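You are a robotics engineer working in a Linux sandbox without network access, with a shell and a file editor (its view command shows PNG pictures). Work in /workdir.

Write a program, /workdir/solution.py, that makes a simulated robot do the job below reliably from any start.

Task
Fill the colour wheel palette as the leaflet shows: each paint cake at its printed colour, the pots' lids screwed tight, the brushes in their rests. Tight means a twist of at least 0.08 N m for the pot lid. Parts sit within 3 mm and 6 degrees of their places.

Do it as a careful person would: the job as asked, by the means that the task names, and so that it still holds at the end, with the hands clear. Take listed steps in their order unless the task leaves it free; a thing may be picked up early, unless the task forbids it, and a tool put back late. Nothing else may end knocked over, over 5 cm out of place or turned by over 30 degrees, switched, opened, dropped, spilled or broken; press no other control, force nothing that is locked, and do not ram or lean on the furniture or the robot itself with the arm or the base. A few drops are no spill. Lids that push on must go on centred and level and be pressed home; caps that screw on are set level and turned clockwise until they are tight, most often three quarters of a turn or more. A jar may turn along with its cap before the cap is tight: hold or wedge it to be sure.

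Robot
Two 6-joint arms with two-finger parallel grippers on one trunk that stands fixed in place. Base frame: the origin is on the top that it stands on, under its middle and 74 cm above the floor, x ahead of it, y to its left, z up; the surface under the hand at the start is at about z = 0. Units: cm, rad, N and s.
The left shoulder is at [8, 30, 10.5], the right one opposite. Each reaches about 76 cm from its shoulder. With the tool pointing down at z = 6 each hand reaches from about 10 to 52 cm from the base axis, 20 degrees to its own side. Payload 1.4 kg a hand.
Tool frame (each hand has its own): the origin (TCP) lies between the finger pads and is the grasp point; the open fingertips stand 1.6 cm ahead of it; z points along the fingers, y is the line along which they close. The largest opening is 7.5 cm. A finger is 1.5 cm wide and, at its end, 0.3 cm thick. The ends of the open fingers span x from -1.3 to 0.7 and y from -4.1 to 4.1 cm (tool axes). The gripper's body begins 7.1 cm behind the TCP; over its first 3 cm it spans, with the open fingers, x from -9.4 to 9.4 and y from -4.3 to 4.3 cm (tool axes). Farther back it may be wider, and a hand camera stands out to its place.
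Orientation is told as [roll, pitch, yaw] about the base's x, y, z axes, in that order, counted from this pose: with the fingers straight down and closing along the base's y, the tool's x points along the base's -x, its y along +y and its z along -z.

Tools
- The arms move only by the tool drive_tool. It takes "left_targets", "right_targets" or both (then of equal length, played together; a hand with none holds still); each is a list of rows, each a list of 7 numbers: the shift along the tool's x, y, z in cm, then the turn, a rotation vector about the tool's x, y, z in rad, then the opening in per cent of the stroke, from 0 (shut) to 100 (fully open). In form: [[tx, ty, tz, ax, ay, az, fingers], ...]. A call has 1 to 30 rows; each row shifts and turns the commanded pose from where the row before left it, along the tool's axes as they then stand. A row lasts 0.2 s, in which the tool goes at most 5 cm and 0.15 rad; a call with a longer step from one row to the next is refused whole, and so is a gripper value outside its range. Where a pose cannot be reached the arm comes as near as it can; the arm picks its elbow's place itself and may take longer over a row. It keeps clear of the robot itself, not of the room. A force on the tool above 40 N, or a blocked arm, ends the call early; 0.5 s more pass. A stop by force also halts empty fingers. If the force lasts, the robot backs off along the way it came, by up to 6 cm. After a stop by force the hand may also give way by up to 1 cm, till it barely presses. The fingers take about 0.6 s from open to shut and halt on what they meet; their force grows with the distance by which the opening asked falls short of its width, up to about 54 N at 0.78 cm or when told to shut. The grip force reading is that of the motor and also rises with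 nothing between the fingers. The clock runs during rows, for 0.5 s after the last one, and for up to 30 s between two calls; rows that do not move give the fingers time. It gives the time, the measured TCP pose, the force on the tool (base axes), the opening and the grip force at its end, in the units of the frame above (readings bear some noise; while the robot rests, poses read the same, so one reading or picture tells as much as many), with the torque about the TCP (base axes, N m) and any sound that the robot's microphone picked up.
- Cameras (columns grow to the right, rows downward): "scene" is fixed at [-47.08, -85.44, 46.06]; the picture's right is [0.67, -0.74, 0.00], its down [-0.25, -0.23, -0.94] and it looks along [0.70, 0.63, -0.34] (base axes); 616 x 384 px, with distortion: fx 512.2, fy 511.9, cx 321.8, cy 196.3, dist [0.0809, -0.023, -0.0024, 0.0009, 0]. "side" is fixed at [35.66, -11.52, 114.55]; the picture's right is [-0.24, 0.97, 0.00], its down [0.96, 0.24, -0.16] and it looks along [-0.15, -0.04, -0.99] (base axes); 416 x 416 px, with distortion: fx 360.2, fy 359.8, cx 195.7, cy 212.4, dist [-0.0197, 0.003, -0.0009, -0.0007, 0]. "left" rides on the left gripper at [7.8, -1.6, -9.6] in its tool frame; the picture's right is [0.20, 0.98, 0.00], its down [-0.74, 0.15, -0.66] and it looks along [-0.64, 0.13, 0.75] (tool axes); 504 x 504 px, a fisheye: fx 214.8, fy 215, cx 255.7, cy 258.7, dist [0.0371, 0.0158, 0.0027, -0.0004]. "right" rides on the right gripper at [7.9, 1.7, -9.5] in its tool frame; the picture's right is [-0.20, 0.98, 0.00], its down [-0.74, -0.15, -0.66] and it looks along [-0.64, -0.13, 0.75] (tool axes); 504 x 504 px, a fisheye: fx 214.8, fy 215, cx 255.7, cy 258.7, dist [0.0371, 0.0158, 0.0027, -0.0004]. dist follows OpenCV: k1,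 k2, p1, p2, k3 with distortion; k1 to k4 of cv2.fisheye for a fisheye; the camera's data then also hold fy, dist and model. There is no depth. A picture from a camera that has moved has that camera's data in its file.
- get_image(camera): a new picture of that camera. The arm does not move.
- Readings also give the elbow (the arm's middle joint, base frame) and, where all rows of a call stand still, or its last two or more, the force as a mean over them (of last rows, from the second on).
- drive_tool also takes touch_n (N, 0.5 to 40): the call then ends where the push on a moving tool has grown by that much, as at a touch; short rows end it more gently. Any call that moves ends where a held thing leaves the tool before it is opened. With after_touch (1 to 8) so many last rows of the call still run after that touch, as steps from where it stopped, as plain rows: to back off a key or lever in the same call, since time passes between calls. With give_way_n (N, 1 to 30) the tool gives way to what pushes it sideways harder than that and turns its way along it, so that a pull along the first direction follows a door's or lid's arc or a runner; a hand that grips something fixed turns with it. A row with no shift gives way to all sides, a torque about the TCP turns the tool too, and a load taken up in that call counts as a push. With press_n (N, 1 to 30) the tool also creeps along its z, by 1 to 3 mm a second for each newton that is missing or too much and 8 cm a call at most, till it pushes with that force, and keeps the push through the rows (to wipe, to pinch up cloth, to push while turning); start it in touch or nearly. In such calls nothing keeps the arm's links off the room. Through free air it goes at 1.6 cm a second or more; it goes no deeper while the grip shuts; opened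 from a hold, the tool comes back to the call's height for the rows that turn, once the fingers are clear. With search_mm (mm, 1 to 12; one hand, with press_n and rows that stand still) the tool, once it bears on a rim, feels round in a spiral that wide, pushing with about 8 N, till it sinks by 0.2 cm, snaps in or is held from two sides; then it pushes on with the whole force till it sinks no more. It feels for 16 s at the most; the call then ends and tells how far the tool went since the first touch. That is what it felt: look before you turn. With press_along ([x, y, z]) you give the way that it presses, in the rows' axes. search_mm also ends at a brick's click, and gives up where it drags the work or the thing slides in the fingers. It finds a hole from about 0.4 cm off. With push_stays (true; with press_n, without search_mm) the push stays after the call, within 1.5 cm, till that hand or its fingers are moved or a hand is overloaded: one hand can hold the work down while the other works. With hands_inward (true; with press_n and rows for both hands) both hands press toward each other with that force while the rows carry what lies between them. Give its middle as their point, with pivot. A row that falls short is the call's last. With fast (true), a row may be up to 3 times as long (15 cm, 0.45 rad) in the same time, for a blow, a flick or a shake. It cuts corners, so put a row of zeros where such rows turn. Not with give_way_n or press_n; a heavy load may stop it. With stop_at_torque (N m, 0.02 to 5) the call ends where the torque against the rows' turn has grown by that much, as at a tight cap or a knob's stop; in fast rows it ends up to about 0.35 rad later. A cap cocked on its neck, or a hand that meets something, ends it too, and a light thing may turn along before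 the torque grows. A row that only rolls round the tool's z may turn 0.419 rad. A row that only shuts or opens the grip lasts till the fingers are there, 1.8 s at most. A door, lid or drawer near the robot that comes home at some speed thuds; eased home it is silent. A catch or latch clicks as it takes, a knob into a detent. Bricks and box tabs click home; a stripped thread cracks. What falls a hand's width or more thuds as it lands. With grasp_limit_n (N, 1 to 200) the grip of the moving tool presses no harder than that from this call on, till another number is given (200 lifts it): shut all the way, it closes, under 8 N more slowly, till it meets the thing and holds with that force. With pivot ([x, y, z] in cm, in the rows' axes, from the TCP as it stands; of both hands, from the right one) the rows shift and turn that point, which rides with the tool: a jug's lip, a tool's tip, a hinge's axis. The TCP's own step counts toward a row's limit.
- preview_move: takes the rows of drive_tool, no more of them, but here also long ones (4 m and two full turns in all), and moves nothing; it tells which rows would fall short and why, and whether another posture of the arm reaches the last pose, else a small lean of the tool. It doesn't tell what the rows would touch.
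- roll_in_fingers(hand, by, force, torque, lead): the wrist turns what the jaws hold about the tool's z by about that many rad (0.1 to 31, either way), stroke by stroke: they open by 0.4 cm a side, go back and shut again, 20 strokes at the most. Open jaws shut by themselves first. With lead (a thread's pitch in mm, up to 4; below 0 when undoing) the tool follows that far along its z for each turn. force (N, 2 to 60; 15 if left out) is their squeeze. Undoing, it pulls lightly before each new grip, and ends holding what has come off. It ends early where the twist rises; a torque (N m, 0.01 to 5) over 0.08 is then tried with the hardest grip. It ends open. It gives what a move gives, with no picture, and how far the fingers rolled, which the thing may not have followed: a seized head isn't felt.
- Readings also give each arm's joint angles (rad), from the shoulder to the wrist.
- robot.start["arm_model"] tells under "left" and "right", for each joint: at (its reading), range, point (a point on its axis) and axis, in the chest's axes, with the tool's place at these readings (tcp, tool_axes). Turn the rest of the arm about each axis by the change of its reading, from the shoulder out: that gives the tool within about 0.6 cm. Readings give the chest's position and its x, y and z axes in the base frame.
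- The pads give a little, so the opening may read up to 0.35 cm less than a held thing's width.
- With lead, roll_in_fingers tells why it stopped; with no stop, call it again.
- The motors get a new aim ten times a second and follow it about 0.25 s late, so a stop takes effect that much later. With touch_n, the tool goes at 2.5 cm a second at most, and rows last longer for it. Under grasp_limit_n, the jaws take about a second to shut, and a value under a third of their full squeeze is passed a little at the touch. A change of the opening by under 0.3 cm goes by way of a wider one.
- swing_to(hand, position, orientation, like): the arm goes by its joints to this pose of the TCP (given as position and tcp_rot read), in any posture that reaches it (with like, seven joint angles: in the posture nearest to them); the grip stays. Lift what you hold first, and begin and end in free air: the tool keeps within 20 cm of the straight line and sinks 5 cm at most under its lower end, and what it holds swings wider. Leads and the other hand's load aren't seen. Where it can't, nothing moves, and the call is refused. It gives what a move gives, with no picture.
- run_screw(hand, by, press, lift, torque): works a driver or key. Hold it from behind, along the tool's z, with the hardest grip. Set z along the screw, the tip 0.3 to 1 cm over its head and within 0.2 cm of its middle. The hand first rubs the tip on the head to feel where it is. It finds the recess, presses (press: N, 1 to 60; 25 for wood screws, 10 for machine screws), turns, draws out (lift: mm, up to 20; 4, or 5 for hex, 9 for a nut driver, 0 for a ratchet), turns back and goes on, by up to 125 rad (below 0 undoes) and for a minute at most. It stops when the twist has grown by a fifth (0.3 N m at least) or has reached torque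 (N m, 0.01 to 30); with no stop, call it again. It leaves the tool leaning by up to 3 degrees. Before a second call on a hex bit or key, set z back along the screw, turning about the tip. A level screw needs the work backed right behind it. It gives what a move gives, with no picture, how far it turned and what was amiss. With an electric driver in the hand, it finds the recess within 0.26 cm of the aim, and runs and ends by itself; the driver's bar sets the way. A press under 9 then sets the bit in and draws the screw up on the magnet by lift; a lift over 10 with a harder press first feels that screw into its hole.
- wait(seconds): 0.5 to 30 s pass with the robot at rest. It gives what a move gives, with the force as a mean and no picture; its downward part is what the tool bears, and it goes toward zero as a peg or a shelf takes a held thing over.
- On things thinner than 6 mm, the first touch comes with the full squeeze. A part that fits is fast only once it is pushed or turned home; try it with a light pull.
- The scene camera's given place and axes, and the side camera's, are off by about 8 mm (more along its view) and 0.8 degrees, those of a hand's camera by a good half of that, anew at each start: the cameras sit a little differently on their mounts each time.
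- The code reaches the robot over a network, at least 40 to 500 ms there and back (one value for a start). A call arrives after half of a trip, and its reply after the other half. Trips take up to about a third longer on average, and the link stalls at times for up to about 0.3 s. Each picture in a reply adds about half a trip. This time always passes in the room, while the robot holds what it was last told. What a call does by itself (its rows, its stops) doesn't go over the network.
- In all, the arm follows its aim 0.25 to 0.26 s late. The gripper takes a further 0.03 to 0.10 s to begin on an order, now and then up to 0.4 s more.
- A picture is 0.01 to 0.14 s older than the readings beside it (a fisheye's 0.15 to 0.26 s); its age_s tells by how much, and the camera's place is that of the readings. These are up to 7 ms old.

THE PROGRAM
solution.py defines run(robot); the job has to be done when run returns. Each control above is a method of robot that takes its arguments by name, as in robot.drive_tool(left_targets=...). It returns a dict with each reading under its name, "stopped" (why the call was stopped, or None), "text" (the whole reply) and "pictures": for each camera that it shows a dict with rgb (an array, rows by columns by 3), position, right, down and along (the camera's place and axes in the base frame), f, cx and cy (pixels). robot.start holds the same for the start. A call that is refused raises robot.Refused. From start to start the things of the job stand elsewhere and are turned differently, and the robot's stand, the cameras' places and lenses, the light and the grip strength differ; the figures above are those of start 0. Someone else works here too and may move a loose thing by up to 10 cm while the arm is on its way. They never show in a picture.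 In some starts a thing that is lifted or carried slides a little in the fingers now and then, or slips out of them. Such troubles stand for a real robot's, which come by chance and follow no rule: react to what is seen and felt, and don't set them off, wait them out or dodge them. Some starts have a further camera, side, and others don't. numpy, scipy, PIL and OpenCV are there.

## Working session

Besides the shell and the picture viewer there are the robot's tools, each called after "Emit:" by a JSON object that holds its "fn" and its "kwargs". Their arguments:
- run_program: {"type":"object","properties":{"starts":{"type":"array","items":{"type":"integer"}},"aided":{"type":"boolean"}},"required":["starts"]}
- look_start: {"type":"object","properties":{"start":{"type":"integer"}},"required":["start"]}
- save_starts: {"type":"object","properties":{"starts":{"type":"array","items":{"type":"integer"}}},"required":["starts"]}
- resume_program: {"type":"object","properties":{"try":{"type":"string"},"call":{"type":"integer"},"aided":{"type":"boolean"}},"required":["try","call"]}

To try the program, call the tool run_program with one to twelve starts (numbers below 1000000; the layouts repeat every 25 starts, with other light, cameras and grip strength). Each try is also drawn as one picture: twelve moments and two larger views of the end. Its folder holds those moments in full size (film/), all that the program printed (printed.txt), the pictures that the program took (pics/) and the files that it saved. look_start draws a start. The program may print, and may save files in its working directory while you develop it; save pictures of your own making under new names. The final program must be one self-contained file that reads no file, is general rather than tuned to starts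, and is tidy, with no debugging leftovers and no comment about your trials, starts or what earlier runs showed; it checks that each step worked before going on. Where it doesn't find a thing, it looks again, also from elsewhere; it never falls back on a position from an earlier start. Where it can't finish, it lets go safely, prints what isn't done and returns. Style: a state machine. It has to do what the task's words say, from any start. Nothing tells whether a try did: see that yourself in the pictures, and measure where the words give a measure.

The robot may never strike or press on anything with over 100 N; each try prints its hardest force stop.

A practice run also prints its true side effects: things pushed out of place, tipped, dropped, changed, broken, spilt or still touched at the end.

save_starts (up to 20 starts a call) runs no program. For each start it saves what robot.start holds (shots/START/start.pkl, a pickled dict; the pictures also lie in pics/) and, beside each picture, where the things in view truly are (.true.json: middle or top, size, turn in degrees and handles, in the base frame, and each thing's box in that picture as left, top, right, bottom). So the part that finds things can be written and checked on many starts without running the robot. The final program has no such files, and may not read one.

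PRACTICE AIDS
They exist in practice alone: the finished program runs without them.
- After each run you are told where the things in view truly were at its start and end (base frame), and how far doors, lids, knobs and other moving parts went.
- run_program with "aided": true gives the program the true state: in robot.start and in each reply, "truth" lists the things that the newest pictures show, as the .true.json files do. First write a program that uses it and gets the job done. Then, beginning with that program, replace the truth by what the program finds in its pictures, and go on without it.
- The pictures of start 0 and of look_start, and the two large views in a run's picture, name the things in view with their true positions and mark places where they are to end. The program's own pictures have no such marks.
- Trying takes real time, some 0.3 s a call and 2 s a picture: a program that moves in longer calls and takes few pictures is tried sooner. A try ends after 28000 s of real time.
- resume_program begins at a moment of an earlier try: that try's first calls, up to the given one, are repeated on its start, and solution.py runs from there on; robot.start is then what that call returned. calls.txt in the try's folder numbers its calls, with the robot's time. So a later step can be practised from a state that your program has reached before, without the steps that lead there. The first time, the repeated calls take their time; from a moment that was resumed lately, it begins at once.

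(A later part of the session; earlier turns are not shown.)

View /workdir/v/a.png

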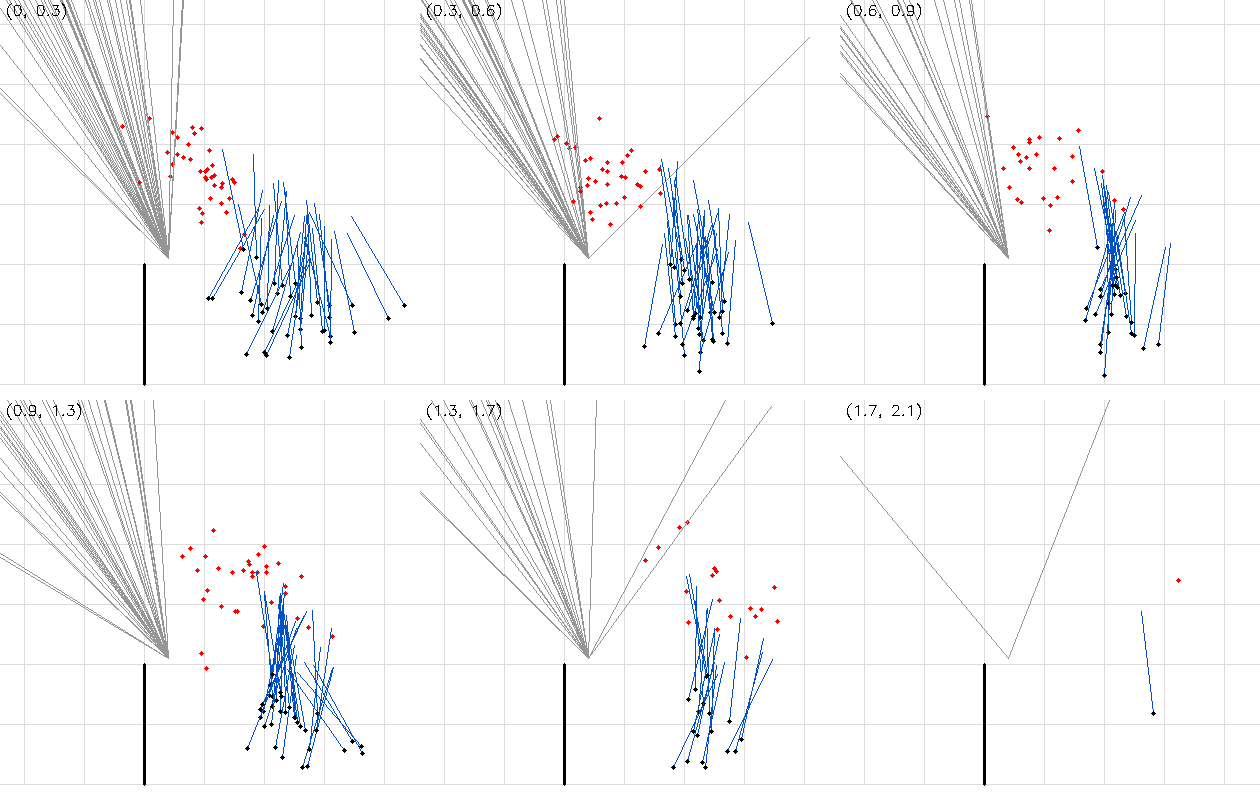

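```bash
cd /workdir; wc -l src/*.py dev/*.py; cat build.sh; cat src/a_head.py src/b_shapes.py src/c_models.py
```

```text
    99 src/a_head.py
   149 src/b_shapes.py
   160 src/c_models.py
   172 src/d_vision.py
   139 src/e_kinematics.py
   162 src/f_paths.py
   162 src/g_arm.py
   103 src/h_finding.py
   126 src/i_parts.py
    70 src/j_scene.py
   116 src/k_plans.py
   365 src/m_job.py
    87 dev/ba.py
    12 dev/c1.py
    15 dev/c2.py
    32 dev/c3.py
    15 dev/c4.py
    16 dev/c5.py
    14 dev/c6.py
     7 dev/c7.py
    20 dev/d1.py
    11 dev/d2.py
    19 dev/err.py
    20 dev/err2.py
    12 dev/f1.py
    22 dev/f2.py
    12 dev/f3.py
    11 dev/f4.py
    22 dev/f5.py
    19 dev/fing.py
    52 dev/fing2.py
    39 dev/geo.py
    21 dev/h1.py
     9 dev/h2.py
    11 dev/h3.py
    67 dev/hooks.py
    12 dev/k1.py
    25 dev/kin0.py
    86 dev/lib.py
    11 dev/log.py
    10 dev/m1.py
    23 dev/m2.py
     5 dev/m3.py
    29 dev/m4.py
     9 dev/m5.py
     7 dev/m6.py
    32 dev/mock.py
    11 dev/mont.py
    36 dev/p1.py
    16 dev/r1.py
    13 dev/s1.py
    19 dev/s2.py
    15 dev/s3.py
    36 dev/s4.py
    11 dev/s5.py
    12 dev/s6.py
     3 dev/t.py
     6 dev/x_first.py
    14 dev/x_play.py
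    22 dev/x_probe2.py
    40 dev/x_sync.py
    25 dev/xlib.py
  2916 total
#!/bin/sh
cd /workdir; cat src/[a-z]_*.py > solution.py
[ "$1" = dev ] && cat dev/hooks.py >> solution.py
python -c "import ast;ast.parse(open('/workdir/solution.py').read())"; wc -l solution.py
"""Fill the colour wheel palette as its leaflet shows."""
import itertools
import math

import cv2
import numpy as np
from scipy.optimize import least_squares, linear_sum_assignment
from scipy.sparse.csgraph import dijkstra
from scipy.spatial.transform import Rotation

# ------------------------------------------------------------------ geometry (cm, rad)

UP = np.array([0.0, 0.0, 1.0])
TOOL_DOWN = np.diag([-1.0, 1.0, -1.0])


def turn(vector):
    return Rotation.from_rotvec(vector).as_matrix()


def turn_of(matrix):
    return Rotation.from_matrix(matrix).as_rotvec()


def about(axis, angle):
    """Rotation matrices about a coordinate axis, for any array of angles."""
    angle = np.asarray(angle, float)
    i, j = (axis + 1) % 3, (axis + 2) % 3
    m = np.zeros(angle.shape + (3, 3))
    m[..., axis, axis] = 1.0
    m[..., i, i] = m[..., j, j] = np.cos(angle)
    m[..., j, i] = np.sin(angle)
    m[..., i, j] = -m[..., j, i]
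    return m


def pose(position=(0.0, 0.0, 0.0), rotation=None):
    position = np.asarray(position, float)
    rotation = np.eye(3) if rotation is None else rotation
    m = np.zeros(np.broadcast_shapes(position.shape[:-1], rotation.shape[:-2]) + (4, 4))
    m[..., :3, :3], m[..., :3, 3], m[..., 3, 3] = rotation, position, 1.0
    return m


def flat(x, y, z=0.0, yaw=0.0):
    return pose((x, y, z), about(2, yaw))


def inv(m):
    return np.linalg.inv(m)


def carry(m, points):
    """Points of a pose's frame, in the frame that the pose is given in."""
    moved = np.asarray(points, float) @ np.swapaxes(m[..., :3, :3], -1, -2)
    return moved + (m[:3, 3] if m.ndim == 2 else m[..., None, :3, 3])


def shifted(m, shift):
    m = m.copy()
    m[..., :3, 3] += shift
    return m


def nudged(m, step):
    """A pose moved by a shift and a turn along its own axes."""
    return m @ pose(step[:3], turn(step[3:]))


def between(a, b):
    """The step that takes pose a to pose b."""
    m = inv(a) @ b
    return np.r_[m[:3, 3], turn_of(m[:3, :3])]


def yaw_of(m):
    return math.atan2(m[1, 0] - m[0, 1], m[0, 0] + m[1, 1])


def level(m, height):
    """A pose set upright at a height, with its x pointing the same way as seen from above."""
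    return flat(*m[:2, 3], height, math.atan2(m[1, 0], m[0, 0]))


def tilt_of(m):
    return math.acos(np.clip(m[2, 2], -1.0, 1.0))


def wrapped(angle, period=2 * math.pi):
    return (angle + period / 2) % period - period / 2


def norm(v):
    return np.linalg.norm(v, axis=-1)


def unit(v):
    return v / (norm(v)[..., None] + 1e-12)


class Solids:
    """Prisms on rounded rectangles: (pose, half length, half width, corner radius, low, high)."""

    def __init__(self, items=()):
        self.items = list(items)
        sizes = np.array([item[1:] for item in self.items], float).reshape(-1, 5)
        frames = np.array([item[0] @ flat(0, 0, (item[4] + item[5]) / 2) for item in self.items])
        self.frames = frames.reshape(-1, 4, 4)
        self.half = np.c_[sizes[:, :2], (sizes[:, 4] - sizes[:, 3]) / 2]
        self.corner = sizes[:, 2]

    def gap_to(self, k, points):
        """Signed distance of points from the k-th solid."""
        local = np.abs((points - self.frames[k, :3, 3]) @ self.frames[k, :3, :3]) - self.half[k]
        x, y, z = local[..., 0] + self.corner[k], local[..., 1] + self.corner[k], local[..., 2]
        side = (np.hypot(np.maximum(x, 0), np.maximum(y, 0))
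                + np.minimum(np.maximum(x, y), 0) - self.corner[k])
        return np.hypot(np.maximum(side, 0), np.maximum(z, 0)) + np.minimum(np.maximum(side, z), 0)

    def gap(self, points, limit=8.0):
        """Distance of points from the nearest solid, told up to the limit."""
        listed = points.reshape(-1, 3)
        x, y, z = listed.T.copy()
        gaps = np.full(len(listed), limit)
        for k, frame in enumerate(self.frames):
            middle, reach = frame[:3, 3], np.abs(frame[:3, :3]) @ self.half[k] + limit
            near = np.flatnonzero((abs(x - middle[0]) < reach[0]) & (abs(y - middle[1]) < reach[1])
                                  & (abs(z - middle[2]) < reach[2]))
            if len(near):
                gaps[near] = np.minimum(gaps[near], self.gap_to(k, listed[near]))
        return gaps.reshape(points.shape[:-1])

    def hide(self, eye, points, margin=0.12):
        """Which points lie behind a solid, seen from the eye."""
        hidden = np.zeros(len(points), bool)
        far = norm(points - eye)
        rays = unit(points - eye)
        for k, frame in enumerate(self.frames):
            reach = norm(self.half[k]) + margin
            nearest = rays @ (frame[:3, 3] - eye)
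            miss = norm(eye + rays * nearest[:, None] - frame[:3, 3])
            some = np.flatnonzero((miss < reach) & (nearest - reach < far) & ~hidden)
            if len(some):
                steps = nearest[some, None] + np.linspace(-reach, reach, int(reach * 5) + 3)
                steps = np.minimum(steps, far[some, None] - 0.25)
                hidden[some] = self.gap_to(k, eye + rays[some, None] * steps[..., None]).min(1) < margin
        return hidden


def outline(a, b, corner, spacing=0.35):
    """Points round a rounded rectangle, with their outward normals."""
    points, normals = [], []
    arc = max(1, round(corner * math.pi / 2 / spacing))
    for quarter in range(4):
        ahead, aside = (a, b) if quarter % 2 == 0 else (b, a)
        spin = about(2, quarter * math.pi / 2)
        count = round(2 * (aside - corner) / spacing)
        for t in (np.arange(count) + 0.5) / max(count, 1):
            points.append(spin @ (ahead, (2 * t - 1) * (aside - corner), 0))
            normals.append(spin[:, 0])
        for angle in (np.arange(arc) + 0.5) / arc * math.pi / 2:
            normal = np.array([math.cos(angle), math.sin(angle), 0])
            points.append(spin @ ((ahead - corner, aside - corner, 0) + corner * normal))
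            normals.append(spin @ normal)
    return np.array(points), np.array(normals)


class Shape:
    """The edges that a thing shows, and the room that it takes.

    An edge is a row of: point, direction, the side on which the thing lies, and the normal of a
    face that has to look at the eye for the edge to show (or zero).
    """

    def __init__(self, bright=False):
        self.bright = bright
        self.lines = np.zeros((0, 4, 3))
        self.walls, self.solids = [], []

    def add(self, points, along, inward, facing=(0, 0, 0)):
        rows = np.stack(np.broadcast_arrays(points, along, inward, facing), -2)
        self.lines = np.concatenate([self.lines, rows.reshape(-1, 4, 3)])
        return self

    def top(self, a, b, corner, z, at=(0, 0), side=1, spacing=0.35):
        points, normals = outline(a, b, corner, spacing)
        return self.add(points + (*at, z), np.cross(UP, normals), -side * normals)

    def foot(self, a, b, corner, z, spacing=0.35):
        points, normals = outline(a, b, corner, spacing)
        return self.add(points + (0, 0, z), np.cross(UP, normals), UP, normals)

    def rim(self, a, b, corner, wall, z, at=(0, 0), spacing=0.5):
        self.top(a, b, corner, z, at, -1, spacing)
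        return self.top(a + wall, b + wall, corner + wall, z, at, 1, spacing)

    def wall(self, a, b, corner, low, high):
        self.walls.append((*outline(a, b, corner, 0.05), np.arange(low + 0.2, high - 0.1, 0.25)))
        return self

    def solid(self, a, b, corner, low, high, frame=None):
        self.solids.append((np.eye(4) if frame is None else frame, a, b, corner, low, high))
        return self

    def solids_at(self, place):
        return [(place @ item[0],) + item[1:] for item in self.solids]

    def edges(self, eye):
        """The edges that show from the eye, which is given in the thing's frame."""
        facing = self.lines[:, 3]
        rows = [self.lines[((unit(eye - self.lines[:, 0]) * facing).sum(1) > 0.1) | ~facing.any(1), :3]]
        for points, normals, heights in self.walls:
            seen = ((eye - points) * normals).sum(1) > 0
            for k in np.flatnonzero(seen != np.roll(seen, 1)):
                inward = unit(np.cross(UP, eye - points[k]))
                inward *= -np.sign(inward @ points[k])
                rows.append([(points[k] + z * UP, UP, inward) for z in heights])
        rows = np.concatenate(rows)
        if len(self.solids) > 1 and not self.bright:
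            rows = rows[~Solids(self.solids).hide(eye, rows[:, 0], -0.1)]
        return rows


class Spindle(Shape):
    """A thin round thing along x, given by (x, radius) pairs, with marks across it."""

    def __init__(self, profile, marks):
        super().__init__()
        self.profile, self.marks = np.array(profile), marks

    def radius(self, x):
        return np.interp(x, *self.profile.T)

    def edges(self, eye):
        axis, rows = np.array([1.0, 0, 0]), []
        toward = unit(eye * (0, 1, 1))
        across = np.cross(axis, toward)
        for x in np.arange(self.profile[0, 0] + 0.3, self.profile[-1, 0] - 0.3, 0.35):
            slope = (self.radius(x + 0.1) - self.radius(x - 0.1)) / 0.2
            rows += [(x * axis + s * self.radius(x) * across, axis + s * slope * across, -s * across)
                     for s in (1, -1)]
        for x, side in self.marks:
            for angle in np.linspace(-0.7, 0.7, 7):
                c, s = math.cos(angle), math.sin(angle)
                rows.append((x * axis + self.radius(x) * (c * toward + s * across),
                             c * across - s * toward, side * axis))
        return np.array(rows)


# ------------------------------------------------------------------ the hand and the kit

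FINGER_FRONT, FINGER_END = 0.65, 1.6
FINGER_THICK = ((-5.5, -3.6, -2.4, -1.4, 1.3, 1.6), (2.5, 1.68, 1.16, 0.72, 0.26, 0.22))
FINGER_BACK = ((-5.0, -2.4, -0.8, 0.6, 1.3, 1.6), (-9.0, -4.15, -2.5, -1.44, -0.7, -0.55))
FULL_OPENING = 7.5


def finger_shape(opening):
    """The outline of the open fingers; they are darker than what lies behind them."""
    shape = Shape(bright=True)
    for side in (1, -1):
        outer = [(FINGER_FRONT, opening / 2 + np.interp(z, *FINGER_THICK), z) for z in (1.3, -1.4, -2.4, -3.6)]
        inner = [(x, opening / 2 + y, z) for x, y, z in
                 ((-0.62, 0.0, 1.3), (-1.44, 0.02, 0.6), (-2.5, 0.04, -0.8), (-4.15, 0.19, -2.4))]
        for line, outward in ((outer, side), (inner, -side)):
            line = np.array(line) * (1, side, 1)
            for a, b in zip(line, line[1:]):
                count = round(norm(b - a) / 0.25)
                shape.add(a + np.outer((np.arange(count) + 0.5) / count, b - a), unit(b - a), (0, outward, 0))
        shape.add([(0.5, side * (opening / 2 + 0.15), FINGER_END)] * 2, (0, 1, 0), (0.5, 0, 0.7))
    return shape


BOARD_HALF, BOARD_TOP = (16.5, 14.2), 1.2
WHEEL = np.array([-5.0, 2.2])
WHEEL_COLOURS = ("red", "orange", "yellow", "green", "teal", "blue", "purple", "pink")
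WELLS = {name: WHEEL + 7.2 * np.array([math.cos(k * math.pi / 4), math.sin(k * math.pi / 4)])
         for k, name in enumerate(WHEEL_COLOURS)}
WELLS.update(black=WHEEL + (8.8, 8.8), white=WHEEL + (-8.8, 8.8),
             grey=WHEEL + (-8.8, -8.8), brown=WHEEL + (8.8, -8.8))
POT_SOCKETS = ((11.8, 10.0), (11.8, 2.2))
SPONGE_SOCKET = (11.8, -5.2)
BRUSH_RESTS = ((-3.5, -10.05), (-3.5, -12.55))


def palette_shape():
    shape = Shape(bright=True)
    points, normals = outline(BOARD_HALF[0] - 0.08, BOARD_HALF[1] - 0.08, 0.3, 0.8)
    shape.add(points + (0, 0, BOARD_TOP - 0.08), np.cross(UP, normals), -normals, -normals)
    shape.add(points + (0, 0, 0.08), np.cross(UP, normals), UP, normals)
    shape.top(4.68, 4.68, 4.68, BOARD_TOP, WHEEL, -1, 0.6)
    for name, well in WELLS.items():
        shape.rim(1.94, 1.94, 1.94, 0.23, BOARD_TOP + 0.7, well)
        if name in ("black", "brown"):
            shape.top(0.8, 0.8, 0.8, BOARD_TOP, well, -1)
    shape.rim(2.82, 2.82, 2.82, 0.27, BOARD_TOP + 0.7, WHEEL)
    for socket in POT_SOCKETS:
        shape.rim(2.34, 2.34, 0.05, 0.23, BOARD_TOP + 1.4, socket)
    shape.rim(2.74, 1.85, 0.05, 0.23, BOARD_TOP + 0.8, SPONGE_SOCKET)
    shape.solid(*BOARD_HALF, 0.0, 0.0, BOARD_TOP)
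    for well in WELLS.values():
        shape.solid(2.17, 2.17, 2.17, BOARD_TOP, BOARD_TOP + 0.7, flat(*well))
    shape.solid(3.1, 3.1, 3.1, BOARD_TOP, BOARD_TOP + 0.7, flat(*WHEEL))
    for socket in POT_SOCKETS:
        shape.solid(2.6, 2.6, 0.0, BOARD_TOP, BOARD_TOP + 1.4, flat(*socket))
    shape.solid(3.0, 2.1, 0.0, BOARD_TOP, BOARD_TOP + 0.8, flat(*SPONGE_SOCKET))
    for (x, y), end in itertools.product(BRUSH_RESTS, (-4.0, 4.0)):
        shape.solid(0.3, 0.95, 0.0, BOARD_TOP, BOARD_TOP + 1.2, flat(x + end, y))
    return shape


def leaflet_shape():
    """The leaning sheet: its foot runs along x, and it leans back toward y."""
    shape = Shape(bright=True)
    sheet = pose((0, 0, 0.35), about(0, math.radians(60))) @ flat(0, 14.9)
    points, normals = outline(21.15, 14.9, 0.05, 0.6)
    normals = normals @ sheet[:3, :3].T
    shape.add(carry(sheet, points), np.cross(sheet[:3, 2], normals), -normals)
    return shape.solid(21.3, 15.2, 0.0, -1.0, 0.3, sheet).solid(21.3, 9.0, 0.0, 0.0, 0.5, flat(0, 9.0))


def block(a, b, corner, height):
    shape = Shape().top(a, b, corner, height, spacing=0.25).foot(a, b, corner, 0.0, 0.25)
    return shape.wall(a, b, corner, 0.0, height).solid(a, b, corner, 0.0, height)


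def cake_shape():
    shape = Shape().top(1.7, 1.7, 1.7, 1.8, spacing=0.2).foot(1.72, 1.72, 1.72, 0.55, 0.25)
    return shape.wall(1.7, 1.7, 1.7, 0.55, 1.8).solid(1.75, 1.75, 1.75, 0.0, 1.8)


def pot_shape():
    shape = block(2.2, 2.2, 0.5, 3.6).top(1.73, 1.73, 1.73, 4.97, spacing=0.25)
    shape.top(1.38, 1.38, 1.38, 4.97, side=-1, spacing=0.25)
    return shape.wall(1.75, 1.75, 1.75, 3.6, 5.0).solid(1.75, 1.75, 1.75, 3.6, 5.0)


def brush_shape():
    """A brush about its middle, with the bristles toward x."""
    profile = ((-9.0, 0.2), (-7.0, 0.42), (-5.0, 0.5), (5.2, 0.5), (7.4, 0.36), (8.0, 0.4), (9.0, 0.02))
    shape = Spindle(profile, ((5.2, -1), (7.4, 1), (-9.0, 1)))
    return shape.solid(0.5, 0.5, 0.5, -9.0, 9.0, pose(rotation=about(1, math.pi / 2)))


PALETTE, LEAFLET = palette_shape(), leaflet_shape()
BRUSH_STAND = Shape().solid(5.0, 3.2, 0.0, 0.0, 0.4)
BRUSH_STAND.solid(0.3, 2.6, 0.0, 0.0, 1.7, flat(4.0, 0)).solid(0.3, 2.6, 0.0, 0.0, 1.7, flat(-4.0, 0))
STAND_HEIGHT, STAND_SPACING = 1.5, 3.15


class Kind:
    """A kind of part: its shape and colours, the turns that leave it as it is, and how it is held.

    tips is the height of the fingertips on it; rim is how deep it sinks into its place.
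    """

    def __init__(self, shape, colours, turns, width, tips, rim, ways=(0.0,), axis=2):
        self.shape, self.colours, self.width, self.tips, self.rim, self.ways = shape, colours, width, tips, rim, ways
        self.turns = pose(rotation=about(axis, turns))
        self.round = axis == 2 and len(turns) > 4
        self.twist = 0.2 if self.round else 2.5
        frame, a, b, corner, low, high = shape.solids[0]
        ring = outline(a, b, corner, 0.9)[0]
        levels = np.linspace(low, high, max(2, round((high - low) / 1.5)))
        self.hull = carry(frame, np.concatenate([ring + z * UP for z in levels]))
        self.middle = self.hull.mean(0)
        self.height = max([0.0] + list(shape.lines[:, 0, 2]))
        self.floor = -self.hull[:, 2].min() if axis == 2 else width / 2

    def grip(self, pitch, way):
        """The tool's pose in the part's frame, with the fingers' lowest corner at its set height."""
        corner = FINGER_FRONT * abs(math.sin(pitch))
        fingers = pose((min(0.45 * math.tan(pitch), 0.6), 0, self.tips + corner), about(1, -pitch) @ TOOL_DOWN)
        return flat(0, 0, 0, way) @ fingers @ flat(0, 0, -FINGER_END)


# Colours are told against the table's, as logs: brightness, red over green, blue over green.
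PAINTS = dict(pink=(0.02, 0.73, 0.72), red=(-0.45, 1.0, 0.22), orange=(-0.21, 0.51, -0.52), yellow=(0.0, 0.01, -1.08),
              green=(-0.47, -0.89, -0.44), teal=(-0.27, -1.1, 0.29), blue=(-0.35, -0.48, 0.95),
              purple=(-0.29, 0.26, 0.99), grey=(-0.04, -0.15, 0.27), brown=(-0.57, 0.21, 0.01),
              black=(-0.83, -0.14, 0.28), white=(0.56, -0.16, 0.26))
ALL_ROUND = np.radians(np.arange(0, 360, 10))
CAKE = Kind(cake_shape(), PAINTS, ALL_ROUND, 3.4, 0.85, 0.7)
DISH = Kind(block(2.7, 2.7, 2.7, 2.0).top(2.38, 2.38, 2.38, 2.0, side=-1, spacing=0.25),
            dict(dish=(0.25, -0.13, 0.2)), ALL_ROUND, 5.4, 0.9, 0.7)
SPONGE = Kind(block(2.55, 1.7, 0.2, 2.15), dict(sponge=(0.06, 0.01, -0.42)), (0.0, math.pi), 3.4, 1.0, 0.8,
              (0.0, math.pi / 2))
BRUSH = Kind(brush_shape(), dict(brush=(-0.4, -0.52, 0.1)), np.radians(np.arange(-45, 46, 5)), 1.0, -0.5, 0.7,
             (0.0, math.pi), axis=0)
POT = Kind(pot_shape(), dict(pot=(0.13, -0.31, 0.34)), np.radians((0, 90, 180, 270)), 4.4, 1.9, 1.4)
LID = Kind(block(2.07, 2.07, 2.07, 1.5), dict(lid=(-0.59, -0.56, 0.71)), ALL_ROUND, 4.15, 0.35, 1.2)


class Part:
    """A part of the kit, with its place in the palette's frame."""

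    def __init__(self, name, kind, at, height=BOARD_TOP, under=None):
        self.name, self.kind, self.seat, self.under = name, kind, flat(*at, height), under
        self.seated, self.setbacks = False, 0


def kit():
    """The parts, in the order of the leaflet's steps."""
    pots = [Part("pot", POT, at) for at in POT_SOCKETS]
    return ([Part(name, CAKE, WELLS[name]) for name in PAINTS]
            + [Part("dish", DISH, WHEEL), Part("sponge", SPONGE, SPONGE_SOCKET)]
            + [Part("brush", BRUSH, at, 2.27) for at in BRUSH_RESTS] + pots
            + [Part("lid", LID, at, BOARD_TOP + POT.height - LID.rim, pot) for at, pot in zip(POT_SOCKETS, pots)])
```

```bash
cd /workdir; cat src/e_kinematics.py src/f_paths.py
```

```text
# ------------------------------------------------------------------ the arms' geometry

SIDES = {"right": 1, "left": -1}
SHOULDER, UPPER_ARM, FOREARM, FOREARM_BEND = (2.066, 0.0, 10.435), 26.422, 25.158, -0.2408
WRIST, HAND = 7.347, (4.404, 0.0, 16.66)


def link_frames(joints):
    """Frames of the upper arm, forearm, wrist and tool, seen from the arm's foot."""
    q = np.moveaxis(np.asarray(joints, float), -1, 0)
    upper = pose(rotation=about(2, q[0])) @ pose(SHOULDER, about(1, q[1]))
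    fore = upper @ pose(UPPER_ARM * UP, about(1, q[2] + FOREARM_BEND))
    wrist = fore @ pose(FOREARM * UP, about(1, q[3] - FOREARM_BEND))
    return upper, fore, wrist, wrist @ pose(WRIST * UP, about(0, q[4]) @ about(2, q[5])) @ pose(HAND)


def solve_joints(tool):
    """Joint angles, elbow up, for tool poses seen from the arm's foot; nan where out of reach."""
    knuckle = tool[..., :3, 3] - tool[..., :3, :3] @ np.array(HAND)
    swing = np.arctan2(knuckle[..., 1], knuckle[..., 0])
    m = about(2, -swing) @ tool[..., :3, :3]
    lean = np.arctan2(m[..., 0, 2], m[..., 2, 2]) % (2 * math.pi)
    out = norm(knuckle[..., :2]) - SHOULDER[0] - WRIST * np.sin(lean)
    up = knuckle[..., 2] - SHOULDER[2] - WRIST * np.cos(lean)
    cosine = (out ** 2 + up ** 2 - UPPER_ARM ** 2 - FOREARM ** 2) / (2 * UPPER_ARM * FOREARM)
    bend = np.arccos(np.where(abs(cosine) <= 1, cosine, np.nan))
    lift = np.arctan2(out, up) - np.arctan2(FOREARM * np.sin(bend), UPPER_ARM + FOREARM * np.cos(bend))
    elbow = bend - FOREARM_BEND
    return np.stack([swing, lift, elbow, lean - lift - elbow, -np.arcsin(np.clip(m[..., 1, 2], -1, 1)),
                     np.arctan2(m[..., 1, 0], m[..., 1, 1])], -1)


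class Linkage:
    """An arm as it truly stands: its readings are off by what the pictures show."""

    DOUBT = np.r_[[0.025] * 6, [0.3] * 3, [0.012] * 3, [0.008] * 3]

    def __init__(self, side):
        sign = SIDES[side]
        self.foot = flat(6.0, -30.0 * sign)
        self.low = np.array([-2.58 if sign > 0 else -3.01, -1.53, 0.04, -1.53, -1.53, -2.05])
        self.high = np.array([3.01 if sign > 0 else 2.58, 2.05, 3.05, 1.53, 1.53, 2.05])
        self.lens = pose((7.8, 1.64 * sign, -9.65),
                         turn((-0.515, -0.633, 1.69) if sign > 0 else (-0.599, -0.488, 1.304)))
        self.set_errors(np.zeros(len(self.DOUBT)))

    def set_errors(self, errors):
        """Offsets of the joints, of the foot, and of the camera's bearing."""
        self.errors, self.offsets = errors, errors[:6]
        self.base = nudged(self.foot, errors[6:12])
        self.mount = pose(rotation=turn(errors[12:])) @ self.lens

    def frames(self, joints):
        return [self.base @ frame for frame in link_frames(joints + self.offsets)]

    def tool(self, joints):
        return self.frames(joints)[-1]

    def joints(self, tool):
        return solve_joints(inv(self.base) @ tool) - self.offsets

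    def room(self, joints):
        """How far the joints are from a stop, or the wrist from the arm's axis; below zero if they can't be set."""
        leans = np.cumsum(joints[..., 1:4], -1) + (0.0, FOREARM_BEND, 0.0)
        outward = np.sin(leans) @ (UPPER_ARM, FOREARM, WRIST) + SHOULDER[0]
        stops = np.minimum(joints - self.low, self.high - joints).min(-1)
        return np.nan_to_num(np.minimum(stops, (outward - 4.0) / 20.0), nan=-1.0)


def reading_pose(reply, side):
    roll, pitch, yaw = reply[side + "_tcp_rot"]
    return pose(reply[side + "_position"], about(2, yaw) @ about(1, pitch) @ about(0, roll) @ TOOL_DOWN)


class Sighting:
    """Some points of the palette, and where the camera saw them at some joint readings."""

    def __init__(self, view, place):
        points = PALETTE.edges(carry(inv(place), view.eye))[:, 0]
        points = points[view.shows(carry(place, points))]
        chosen = [points[0]]
        for _ in range(7):
            chosen.append(points[norm(points[:, None] - np.array(chosen)).min(1).argmax()])
        self.side, self.joints, self.points = view.side, view.joints, np.array(chosen)
        self.rays = unit(carry(inv(view.camera) @ place, self.points))

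    def misfit(self, linkage, place):
        camera = linkage.tool(self.joints) @ linkage.mount
        return unit(carry(inv(camera) @ place, self.points)) - self.rays


def calibrate(linkages, sightings, palette, moves):
    """Set the arms' errors so that all sightings agree; the palette was moved before those listed.

    Gives the misfit that is left, in pixels, and the palette's last pose.
    """
    count = len(Linkage.DOUBT)
    spells = np.searchsorted(sorted(moves), np.arange(len(sightings)), "right")

    def misfit(values):
        for k, side in enumerate(SIDES):
            linkages[side].set_errors(values[k * count:(k + 1) * count] * Linkage.DOUBT)
        places = [flat(x, y, 0.0, yaw) for x, y, yaw in values[2 * count:].reshape(-1, 3)]
        seen = np.array([s.misfit(linkages[s.side], places[k]) for s, k in zip(sightings, spells)]) / 0.004
        tamed = seen / (1 + np.square(seen).mean((1, 2), keepdims=True)) ** 0.25
        return np.r_[tamed.ravel(), values[:2 * count]]

    start = np.r_[np.zeros(2 * count), np.tile([*palette[:2, 3], yaw_of(palette)], len(moves) + 1)]
    values = least_squares(misfit, start, max_nfev=25, xtol=1e-4, ftol=1e-4).x
    left = math.sqrt(3 * np.square(misfit(values)[:-2 * count]).mean())
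    return left, flat(values[-3], values[-2], 0.0, values[-1])


def explain(linkages, sightings, palette, moves):
    """Calibrate; where the sightings disagree, see whether a move of the palette between two explains it."""
    left, place = calibrate(linkages, sightings, palette, moves)
    if left > 1.3:
        less, move = min((calibrate(linkages, sightings, palette, moves + [k])[0], k)
                         for k in range(1, len(sightings)) if k not in moves)
        if less < 0.65 * left:
            moves.append(move)
        left, place = calibrate(linkages, sightings, palette, moves)
    return left, place


def find_lens(views, lens):
    """The camera's true place on the hand, from the outline of the open fingers."""
    found = []
    for view in views:
        shape = finger_shape(view.opening)
        start = view.camera @ inv(lens)
        starts = likeliest(view, shape, spread_round(start, x=(1.2, 0.2), y=(1.2, 0.15), z=(1.2, 0.3)), margin=None)
        fits = [fit_shape(view, shape, s, [0.5] * 3 + [0.004] * 3, reach=5, margin=None) for s in starts]
        best = max(fits, key=lambda fit: fit.share)
        found.append((best.share, between(lens, inv(best.place) @ view.camera)))
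    good = max(share for share, _ in found) - 0.15
    return nudged(lens, np.median([step for share, step in found if share >= good], axis=0))


# ------------------------------------------------------------------ keeping clear

class Setback(Exception):
    """A step did not go as it should."""


FIXTURES = [(np.eye(4), 6.1, 6.1, 6.1, 0.0, 4.5), (np.eye(4), 5.0, 5.0, 5.0, 0.0, 9.5),
            (pose(8.0 * UP, about(1, -0.3)), 3.0, 3.0, 3.0, 0.0, 70.0)]
FIXTURES += [item for y in (-30.0, 30.0) for item in ((flat(6.0, y), 3.7, 10.0, 0.0, 0.0, 0.3),
                                                      (flat(6.0, y), 4.6, 4.6, 4.6, 0.0, 13.0))]
KEEP_OUTS = [(flat(6.0, y), 4.4, 11.0, 0.5, 0.0, 6.7) for y in (-30.0, 30.0)]
LOW_THINGS = (np.eye(4), 200.0, 200.0, 0.0, 0.0, 4.0)


def finger_balls(opening):
    balls = []
    for z in (1.47, 1.1, 0.6, 0.0, -0.8, -1.7, -2.8, -4.0, -5.4):
        radius, back = np.interp(z, *FINGER_THICK) / 2, np.interp(z, *FINGER_BACK)
        count = math.ceil((FINGER_FRONT - back) / max(0.55, 3.2 * radius)) + 1
        balls += [(x, side * (opening / 2 + radius), z, radius) for side in (1, -1)
                  for x in np.linspace(back + radius, FINGER_FRONT - radius, count)]
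    return np.array(balls)


class Body:
    """An arm as balls (x, y, z, radius) that ride on its links, with what it holds."""

    UPPER = np.array([(0, 0, z, radius) for z, radius in ((13, 4.3), (17.5, 4.5), (22, 5.2), (26.4, 5.8))])
    FORE = np.array([(0.245 * z - 6.2, 0, z, 5.0) for z in (1.5, 6, 11, 16, 21, 25.2)])
    WRIST = np.array([(-5.0, 0, 7.3, 4.0), (-7.5, 0, 7.3, 4.0), (0, 0, 4.0, 4.0)])
    RAIL = [(x, y, -7.4, 2.3) for x in (-7.6, -4.4, -1.0) for y in (-2.6, 0.0, 2.6)]
    BARREL = [(-4.4, 0, z, 3.7) for z in (-10.5, -13.5, -16.7)]

    def __init__(self, linkage, opening, load=None):
        self.linkage = linkage
        aside = linkage.lens[1, 3]
        camera = [(8.4, aside * 1.05, -10.3, 1.9), (5.0, aside * 0.8, -11.0, 1.3), (1.8, aside * 0.5, -11.4, 1.5)]
        held = np.zeros((0, 4)) if load is None else np.c_[load, np.zeros(len(load))]
        self.groups = (self.UPPER, self.FORE, self.WRIST,
                       np.concatenate([self.RAIL, self.BARREL, camera, finger_balls(opening), held]))
        self.radii = np.concatenate([group[:, 3] for group in self.groups])

    def centres(self, joints):
        frames = self.linkage.frames(joints)
        return np.concatenate([carry(f, group[:, :3]) for f, group in zip(frames, self.groups)], -2)

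    def solids(self, joints):
        """The arm as a few upright cans, for the other arm to keep clear of."""
        big = self.radii > 1.0
        return [(pose(centre), radius, radius, radius, -radius, radius)
                for centre, radius in zip(self.centres(joints)[big], self.radii[big])]

    def gaps(self, joints, solids):
        """Each ball's gap to the solids, the table and the arm's own upper link."""
        centres = self.centres(joints)
        gaps = np.minimum(solids.gap(centres, 10.0), centres[..., 2])
        hand = len(self.UPPER) + len(self.FORE) + len(self.WRIST)
        local = carry(inv(self.linkage.frames(joints)[0]), centres[..., hand:, :])
        from_shoulder = norm(local) - 5.8
        local[..., 2] -= np.clip(local[..., 2], 0.0, UPPER_ARM)
        gaps[..., hand:] = np.minimum(gaps[..., hand:], np.minimum(norm(local) - 4.4, from_shoulder))
        return gaps - self.radii

    def clearance(self, joints, solids):
        return self.gaps(joints, solids).min(-1)


JOINT_WEIGHTS = np.array([35.0, 35.0, 30.0, 18.0, 14.0, 7.0])
JOINT_MARGIN = 0.05


def moved_joints(linkage, joints, shift):
    """Joints for a shift of the tool; where the wrist is at its stop, the tool leans instead."""
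    found = linkage.joints(shifted(linkage.tool(joints), shift))
    return np.clip(found, linkage.low + JOINT_MARGIN, linkage.high - JOINT_MARGIN)


def waypoints(linkage, joints, other):
    """Postures above a posture and drawn in from it, also swung round to another one's side."""
    outward = (linkage.tool(joints)[:3, 3] - linkage.base[:3, 3]) * (1, 1, 0)
    radius, found = norm(outward), []
    for rise, limits in ((2, (0, 99)), (4, (0, 99)), (7, (0, 99)), (3, (0, radius - 4)), (6, (0, radius - 9)),
                         (5, (24, 32)), (9, (24, 32)), (8, (18, 21)), (12, (18, 21)), (8, (12, 14))):
        change = np.clip(radius, *limits) - radius
        via = moved_joints(linkage, joints, unit(outward) * change + rise * UP)
        found += [via, np.r_[other[0], via[1:]]]
    return [via for via in found if linkage.room(via) > 0]


def steps_between(a, b):
    return np.linspace(a, b, int(norm((b - a) * JOINT_WEIGHTS) / 1.2) + 4)


def shortest_way(nodes, clear):
    """The shortest clear way from the first posture to the second, by way of any others."""
    costs = norm((nodes[:, None] - nodes) * JOINT_WEIGHTS) + 8.0
    checked = set()
    while True:
        lengths, before = dijkstra(costs, indices=0, return_predecessors=True)
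        if not np.isfinite(lengths[1]):
            return None
        order = [1]
        while order[0]:
            order.insert(0, before[order[0]])
        for a, b in zip(order, order[1:]):
            if (a, b) not in checked and not clear(steps_between(nodes[a], nodes[b])).all():
                costs[a, b] = costs[b, a] = np.inf
                break
            checked.add((a, b))
        else:
            return list(nodes[order[1:]])


def groped_way(start, goal, clear):
    """Postures on a way out of a tight spot, found by growing a tree of random steps from each end."""
    random = np.random.default_rng(0)
    trees = [[start]], [[goal]]

    def reach(tree, target):
        branch = tree[norm((np.array([way[-1] for way in tree]) - target) * JOINT_WEIGHTS).argmin()]
        steps = steps_between(branch[-1], target)
        free = np.r_[clear(steps), False].argmin()
        if free == len(steps):
            tree.append(branch + [target])
        elif free > 2 and clear(steps_between(branch[-1], steps[free - 2])).all():
            tree.append(branch + [steps[free - 2]])
        return free == len(steps)

    for count in range(1500):
        tree, other = trees[count % 2], trees[1 - count % 2]
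        target = tree[random.integers(len(tree))][-1] + random.normal(size=6) * random.uniform(1, 9) / JOINT_WEIGHTS
        if reach(tree, target) and reach(other, target):
            return tree[-1][1:] + other[-1][1:-1]
    return []


def find_route(body, start, goal, solids, lower_solids):
    """A clear way for the arm as a list of joint angles; if need be, a tighter one past fewer solids."""
    linkage = body.linkage
    ends = linkage.tool(np.array([start, goal]))[:, :3, 3]
    least_room = min(JOINT_MARGIN, linkage.room(start), linkage.room(goal)) - 1e-6

    def test(obstacles, margin, slope):
        end_gaps = body.gaps(np.array([start, goal]), obstacles)

        def clear(joints):
            away = norm(linkage.tool(joints)[:, None, :3, 3] - ends)
            needed = np.minimum((end_gaps - 0.25 + slope * away[..., None]).min(1), margin)
            return (body.gaps(joints, obstacles) > needed).all(1) & (linkage.room(joints) > least_room)
        return clear

    vias = np.array(waypoints(linkage, start, goal) + waypoints(linkage, goal, start)).reshape(-1, 6)
    for clear in (test(solids, 1.8, 0.2), test(lower_solids, 1.4, 0.12)):
        route = shortest_way(np.r_[[start, goal], vias[clear(vias)]], clear)
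        if route is not None:
            return route
    route = shortest_way(np.array([start, goal] + groped_way(start, goal, clear)), clear)
    if route is None:
        raise Setback("no clear way for the arm")
    return route
```

```bash
cd /workdir; cat src/g_arm.py
```

```text
# ------------------------------------------------------------------ moving an arm

class Arm:
    """Drives one arm by its joints, leading each by as much as its friction holds it back."""

    FRICTION = np.array([0.007, 0.016, 0.013, 0.012, 0.013, 0.013])
    PLAY = np.array([0.0025, 0.0007, 0.0006, 0.0018, 0.0028, 0.0015])
    SCATTER = np.array([0.0016, 0.004, 0.003, 0.0024, 0.0026, 0.0022])
    TIPS = flat(0, 0, FINGER_END)

    def __init__(self, robot, side):
        self.robot, self.side = robot, side
        self.nominal, self.linkage = Linkage(side), Linkage(side)
        self.fingers = 100.0
        self.kind = self.hold = self.width = None
        self.sense, self.lessons = np.zeros(6), np.zeros((2, 6))
        self.leads = np.array([-self.FRICTION, self.FRICTION])
        self.read(robot.start)
        self.aim = self.nominal.joints(reading_pose(robot.start, self.side))

    def read(self, reply):
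        """Take the readings; each link stays behind its motor by the play in its gears."""
        motors = np.delete(reply[self.side + "_joint angles"], 2) - (0, 0, 0, 0, math.pi / 2, 0)
        motors[[0, 4, 5]] *= SIDES[self.side]
        self.joints = motors - self.PLAY * self.sense
        self.opening = reply[self.side + "_opening"]

    @property
    def tool(self):
        return self.linkage.tool(self.joints)

    def body(self):
        load = None if self.kind is None else carry(self.hold, self.kind.hull)
        return Body(self.linkage, max(self.opening, self.fingers * FULL_OPENING / 100), load)

    def look(self):
        picture = self.robot.get_image(camera=self.side)["pictures"][self.side]
        return View(picture, self.side, self.linkage, self.joints, self.opening)

    def rows_to(self, aim, pace, ramp=1):
        """Rows that take the command along the joints' straight way to a new aim, easing in and out."""
        poses = self.nominal.tool(np.linspace(self.aim, aim, 9))
        steps = np.array([between(a, b) for a, b in zip(poses, poses[1:])])
        length = 8 * max(norm(steps[:, :3]).max() / pace, norm(steps[:, 3:]).max() / 0.14)
        speeds = np.ones(1) / ramp
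        while speeds.sum() < length:
            count = np.arange(1, len(speeds) + 2)
            speeds = np.minimum(np.minimum(count, count[::-1]) / ramp, 1)
        shares = np.r_[0, speeds.cumsum() / speeds.sum()]
        poses = self.nominal.tool(self.aim + np.outer(shares, aim - self.aim))
        self.aim = aim
        return [[*map(float, between(a, b)), self.fingers] for a, b in zip(poses, poses[1:])]

    def still(self, count=1):
        return [[0.0] * 6 + [self.fingers]] * count

    def drive(self, rows, **options):
        for first in range(0, len(rows), 30):
            reply = self.robot.drive_tool(**{self.side + "_targets": rows[first:first + 30]}, **options)
            self.read(reply)
            if reply["stopped"]:
                self.aim, self.lessons = self.nominal.joints(reading_pose(reply, self.side)), np.zeros((2, 6))
                raise Setback("the %s arm was stopped: %s" % (self.side, reply["stopped"]))

    def rows_through(self, path, pace, ramp=1):
        """Rows through a list of joint angles. A joint that is not to move rests on half its lead."""
        here, rows = self.joints, []
        for there in path:
            moving = abs(there - here) > 0.0007
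            self.sense = np.where(moving, np.sign(there - here), self.sense)
            lead = self.leads.mean(0) + self.sense * np.where(moving, 0.5, 0.25) * (self.leads[1] - self.leads[0])
            if ramp == 1 and abs(here + lead - self.aim).max() > 0.012 and abs(there - here).max() > 0.015:
                rows += self.rows_to(here + lead, 4.5)
            rows += self.rows_to(np.clip(there + lead, self.nominal.low, self.nominal.high), pace, ramp)
            here = there
        return rows

    def creep(self, path, pace=1.2, learn=True):
        """Follow a short path slowly, and learn from where it ends how much lead the joints need."""
        last = ([self.joints] + path)[-2]
        self.drive(self.rows_through(path, pace) + self.still())
        taught = np.array([self.sense < 0, self.sense > 0]) & (abs(path[-1] - last) > 0.0007) & learn
        self.lessons += taught
        self.leads += taught * np.clip(path[-1] - self.joints, -0.02, 0.02) / np.clip(self.lessons + 0.5, 1, 2.5)

    def trim(self, goal, point, twist):
        """Correct a point's pose with those few joints that promise the smallest miss."""
        def miss(joints):
            now = self.linkage.tool(joints) @ point
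            return np.r_[goal[:3, 3] - now[:3, 3], turn_of(goal[:3, :3] @ now[:3, :3].T)] * (1, 1, 0.4, 0.8, 0.8, twist)

        error = miss(self.joints)
        slopes = np.array([error - miss(self.joints + 0.001 * axis) for axis in np.eye(6)]) / 0.001
        least, best = error @ error, None
        for chosen in map(list, itertools.chain(*[itertools.combinations(range(6), n) for n in (1, 2, 3, 4)])):
            steps = np.zeros(6)
            steps[chosen] = np.linalg.lstsq(slopes[chosen].T, error, rcond=0.01)[0]
            jump = np.maximum(2 * self.PLAY - abs(steps), 0) * (steps * self.sense < 0)
            scatter = np.hypot(self.SCATTER * np.minimum(0.6 + abs(steps) / 0.015, 1), jump) * norm(slopes)
            expected = np.square(error - steps @ slopes).sum() + 0.7 * np.square(scatter[chosen]).sum()
            if expected < least and self.linkage.room(self.joints + steps) > 0.025:
                least, best = expected, steps
        return norm(error), best

    def settle(self, goal, point, within, twist=0.3, tries=7):
        """Bring a point that rides on the tool to a pose."""
        for _ in range(tries):
            error, steps = self.trim(goal, point, twist)
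            if error < within or steps is None:
                break
            self.creep([self.joints + steps])

    def line(self, start, shift):
        """Joint angles along a straight shift of the tool."""
        count = math.ceil(norm(shift) / 1.5)
        path = [moved_joints(self.linkage, start, shift * k / count) for k in range(1, count + 1)]
        return [joints for joints in path if np.isfinite(joints).all()] or [start]

    def rise(self, height):
        self.creep(self.line(self.joints, height * UP), 1.6, False)

    def travel(self, goal, solids):
        """Go to a posture; an empty hand also stays above whatever may lie about unseen."""
        if self.linkage.room(goal) < 0:
            raise Setback("the place is out of reach")
        wider = Solids(solids.items + [LOW_THINGS] * (self.kind is None))
        route = find_route(self.body(), self.joints, goal, wider, solids)
        self.lessons = np.minimum(self.lessons, 0.5)
        self.drive(self.rows_through(route, 4.6, 3) + self.still(3))

    def open_to(self, opening):
        self.fingers = float(np.clip(100 * opening / FULL_OPENING, 0, 100))

    def shut(self, force):
        self.fingers = 0.0
        self.drive(self.still(2), grasp_limit_n=force)

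    def holds(self):
        return self.kind is not None and abs(self.opening - self.width + 0.15) < 0.5


def outlooks(side, count=7000):
    """A wide choice of tool poses from which a hand's camera looks down on the table."""
    draw = np.random.default_rng(SIDES[side] + 1).uniform
    swing, radius = draw(-2.4, 2.4, count), draw(12, 56, count)
    rotation = (about(2, swing) @ about(1, math.pi - draw(-0.4, 0.8, count))
                @ about(0, draw(-0.35, 0.35, count)) @ about(2, draw(-1.8, 1.8, count)))
    position = np.c_[radius * np.cos(swing), radius * np.sin(swing), draw(8.5, 20, count)]
    linkage = Linkage(side)
    joints = solve_joints(pose(position, rotation))
    downward = (rotation @ linkage.lens[:3, 2])[:, 2] < -0.3
    return joints[downward & (linkage.room(joints) > 0.08)]


def sharpness(linkage, joints, points):
    """For each posture and point: the cm of table per pixel with which the camera would see it."""
    tools = linkage.tool(joints)
    local = carry(inv(tools), points)
    shown = in_frame(linkage.mount, local) & past_hand(linkage.mount[:3, 3], local, FULL_OPENING, 0.8)
    return np.where(shown, grain((tools @ linkage.mount)[:, None, :3, 3], points), np.inf)
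```

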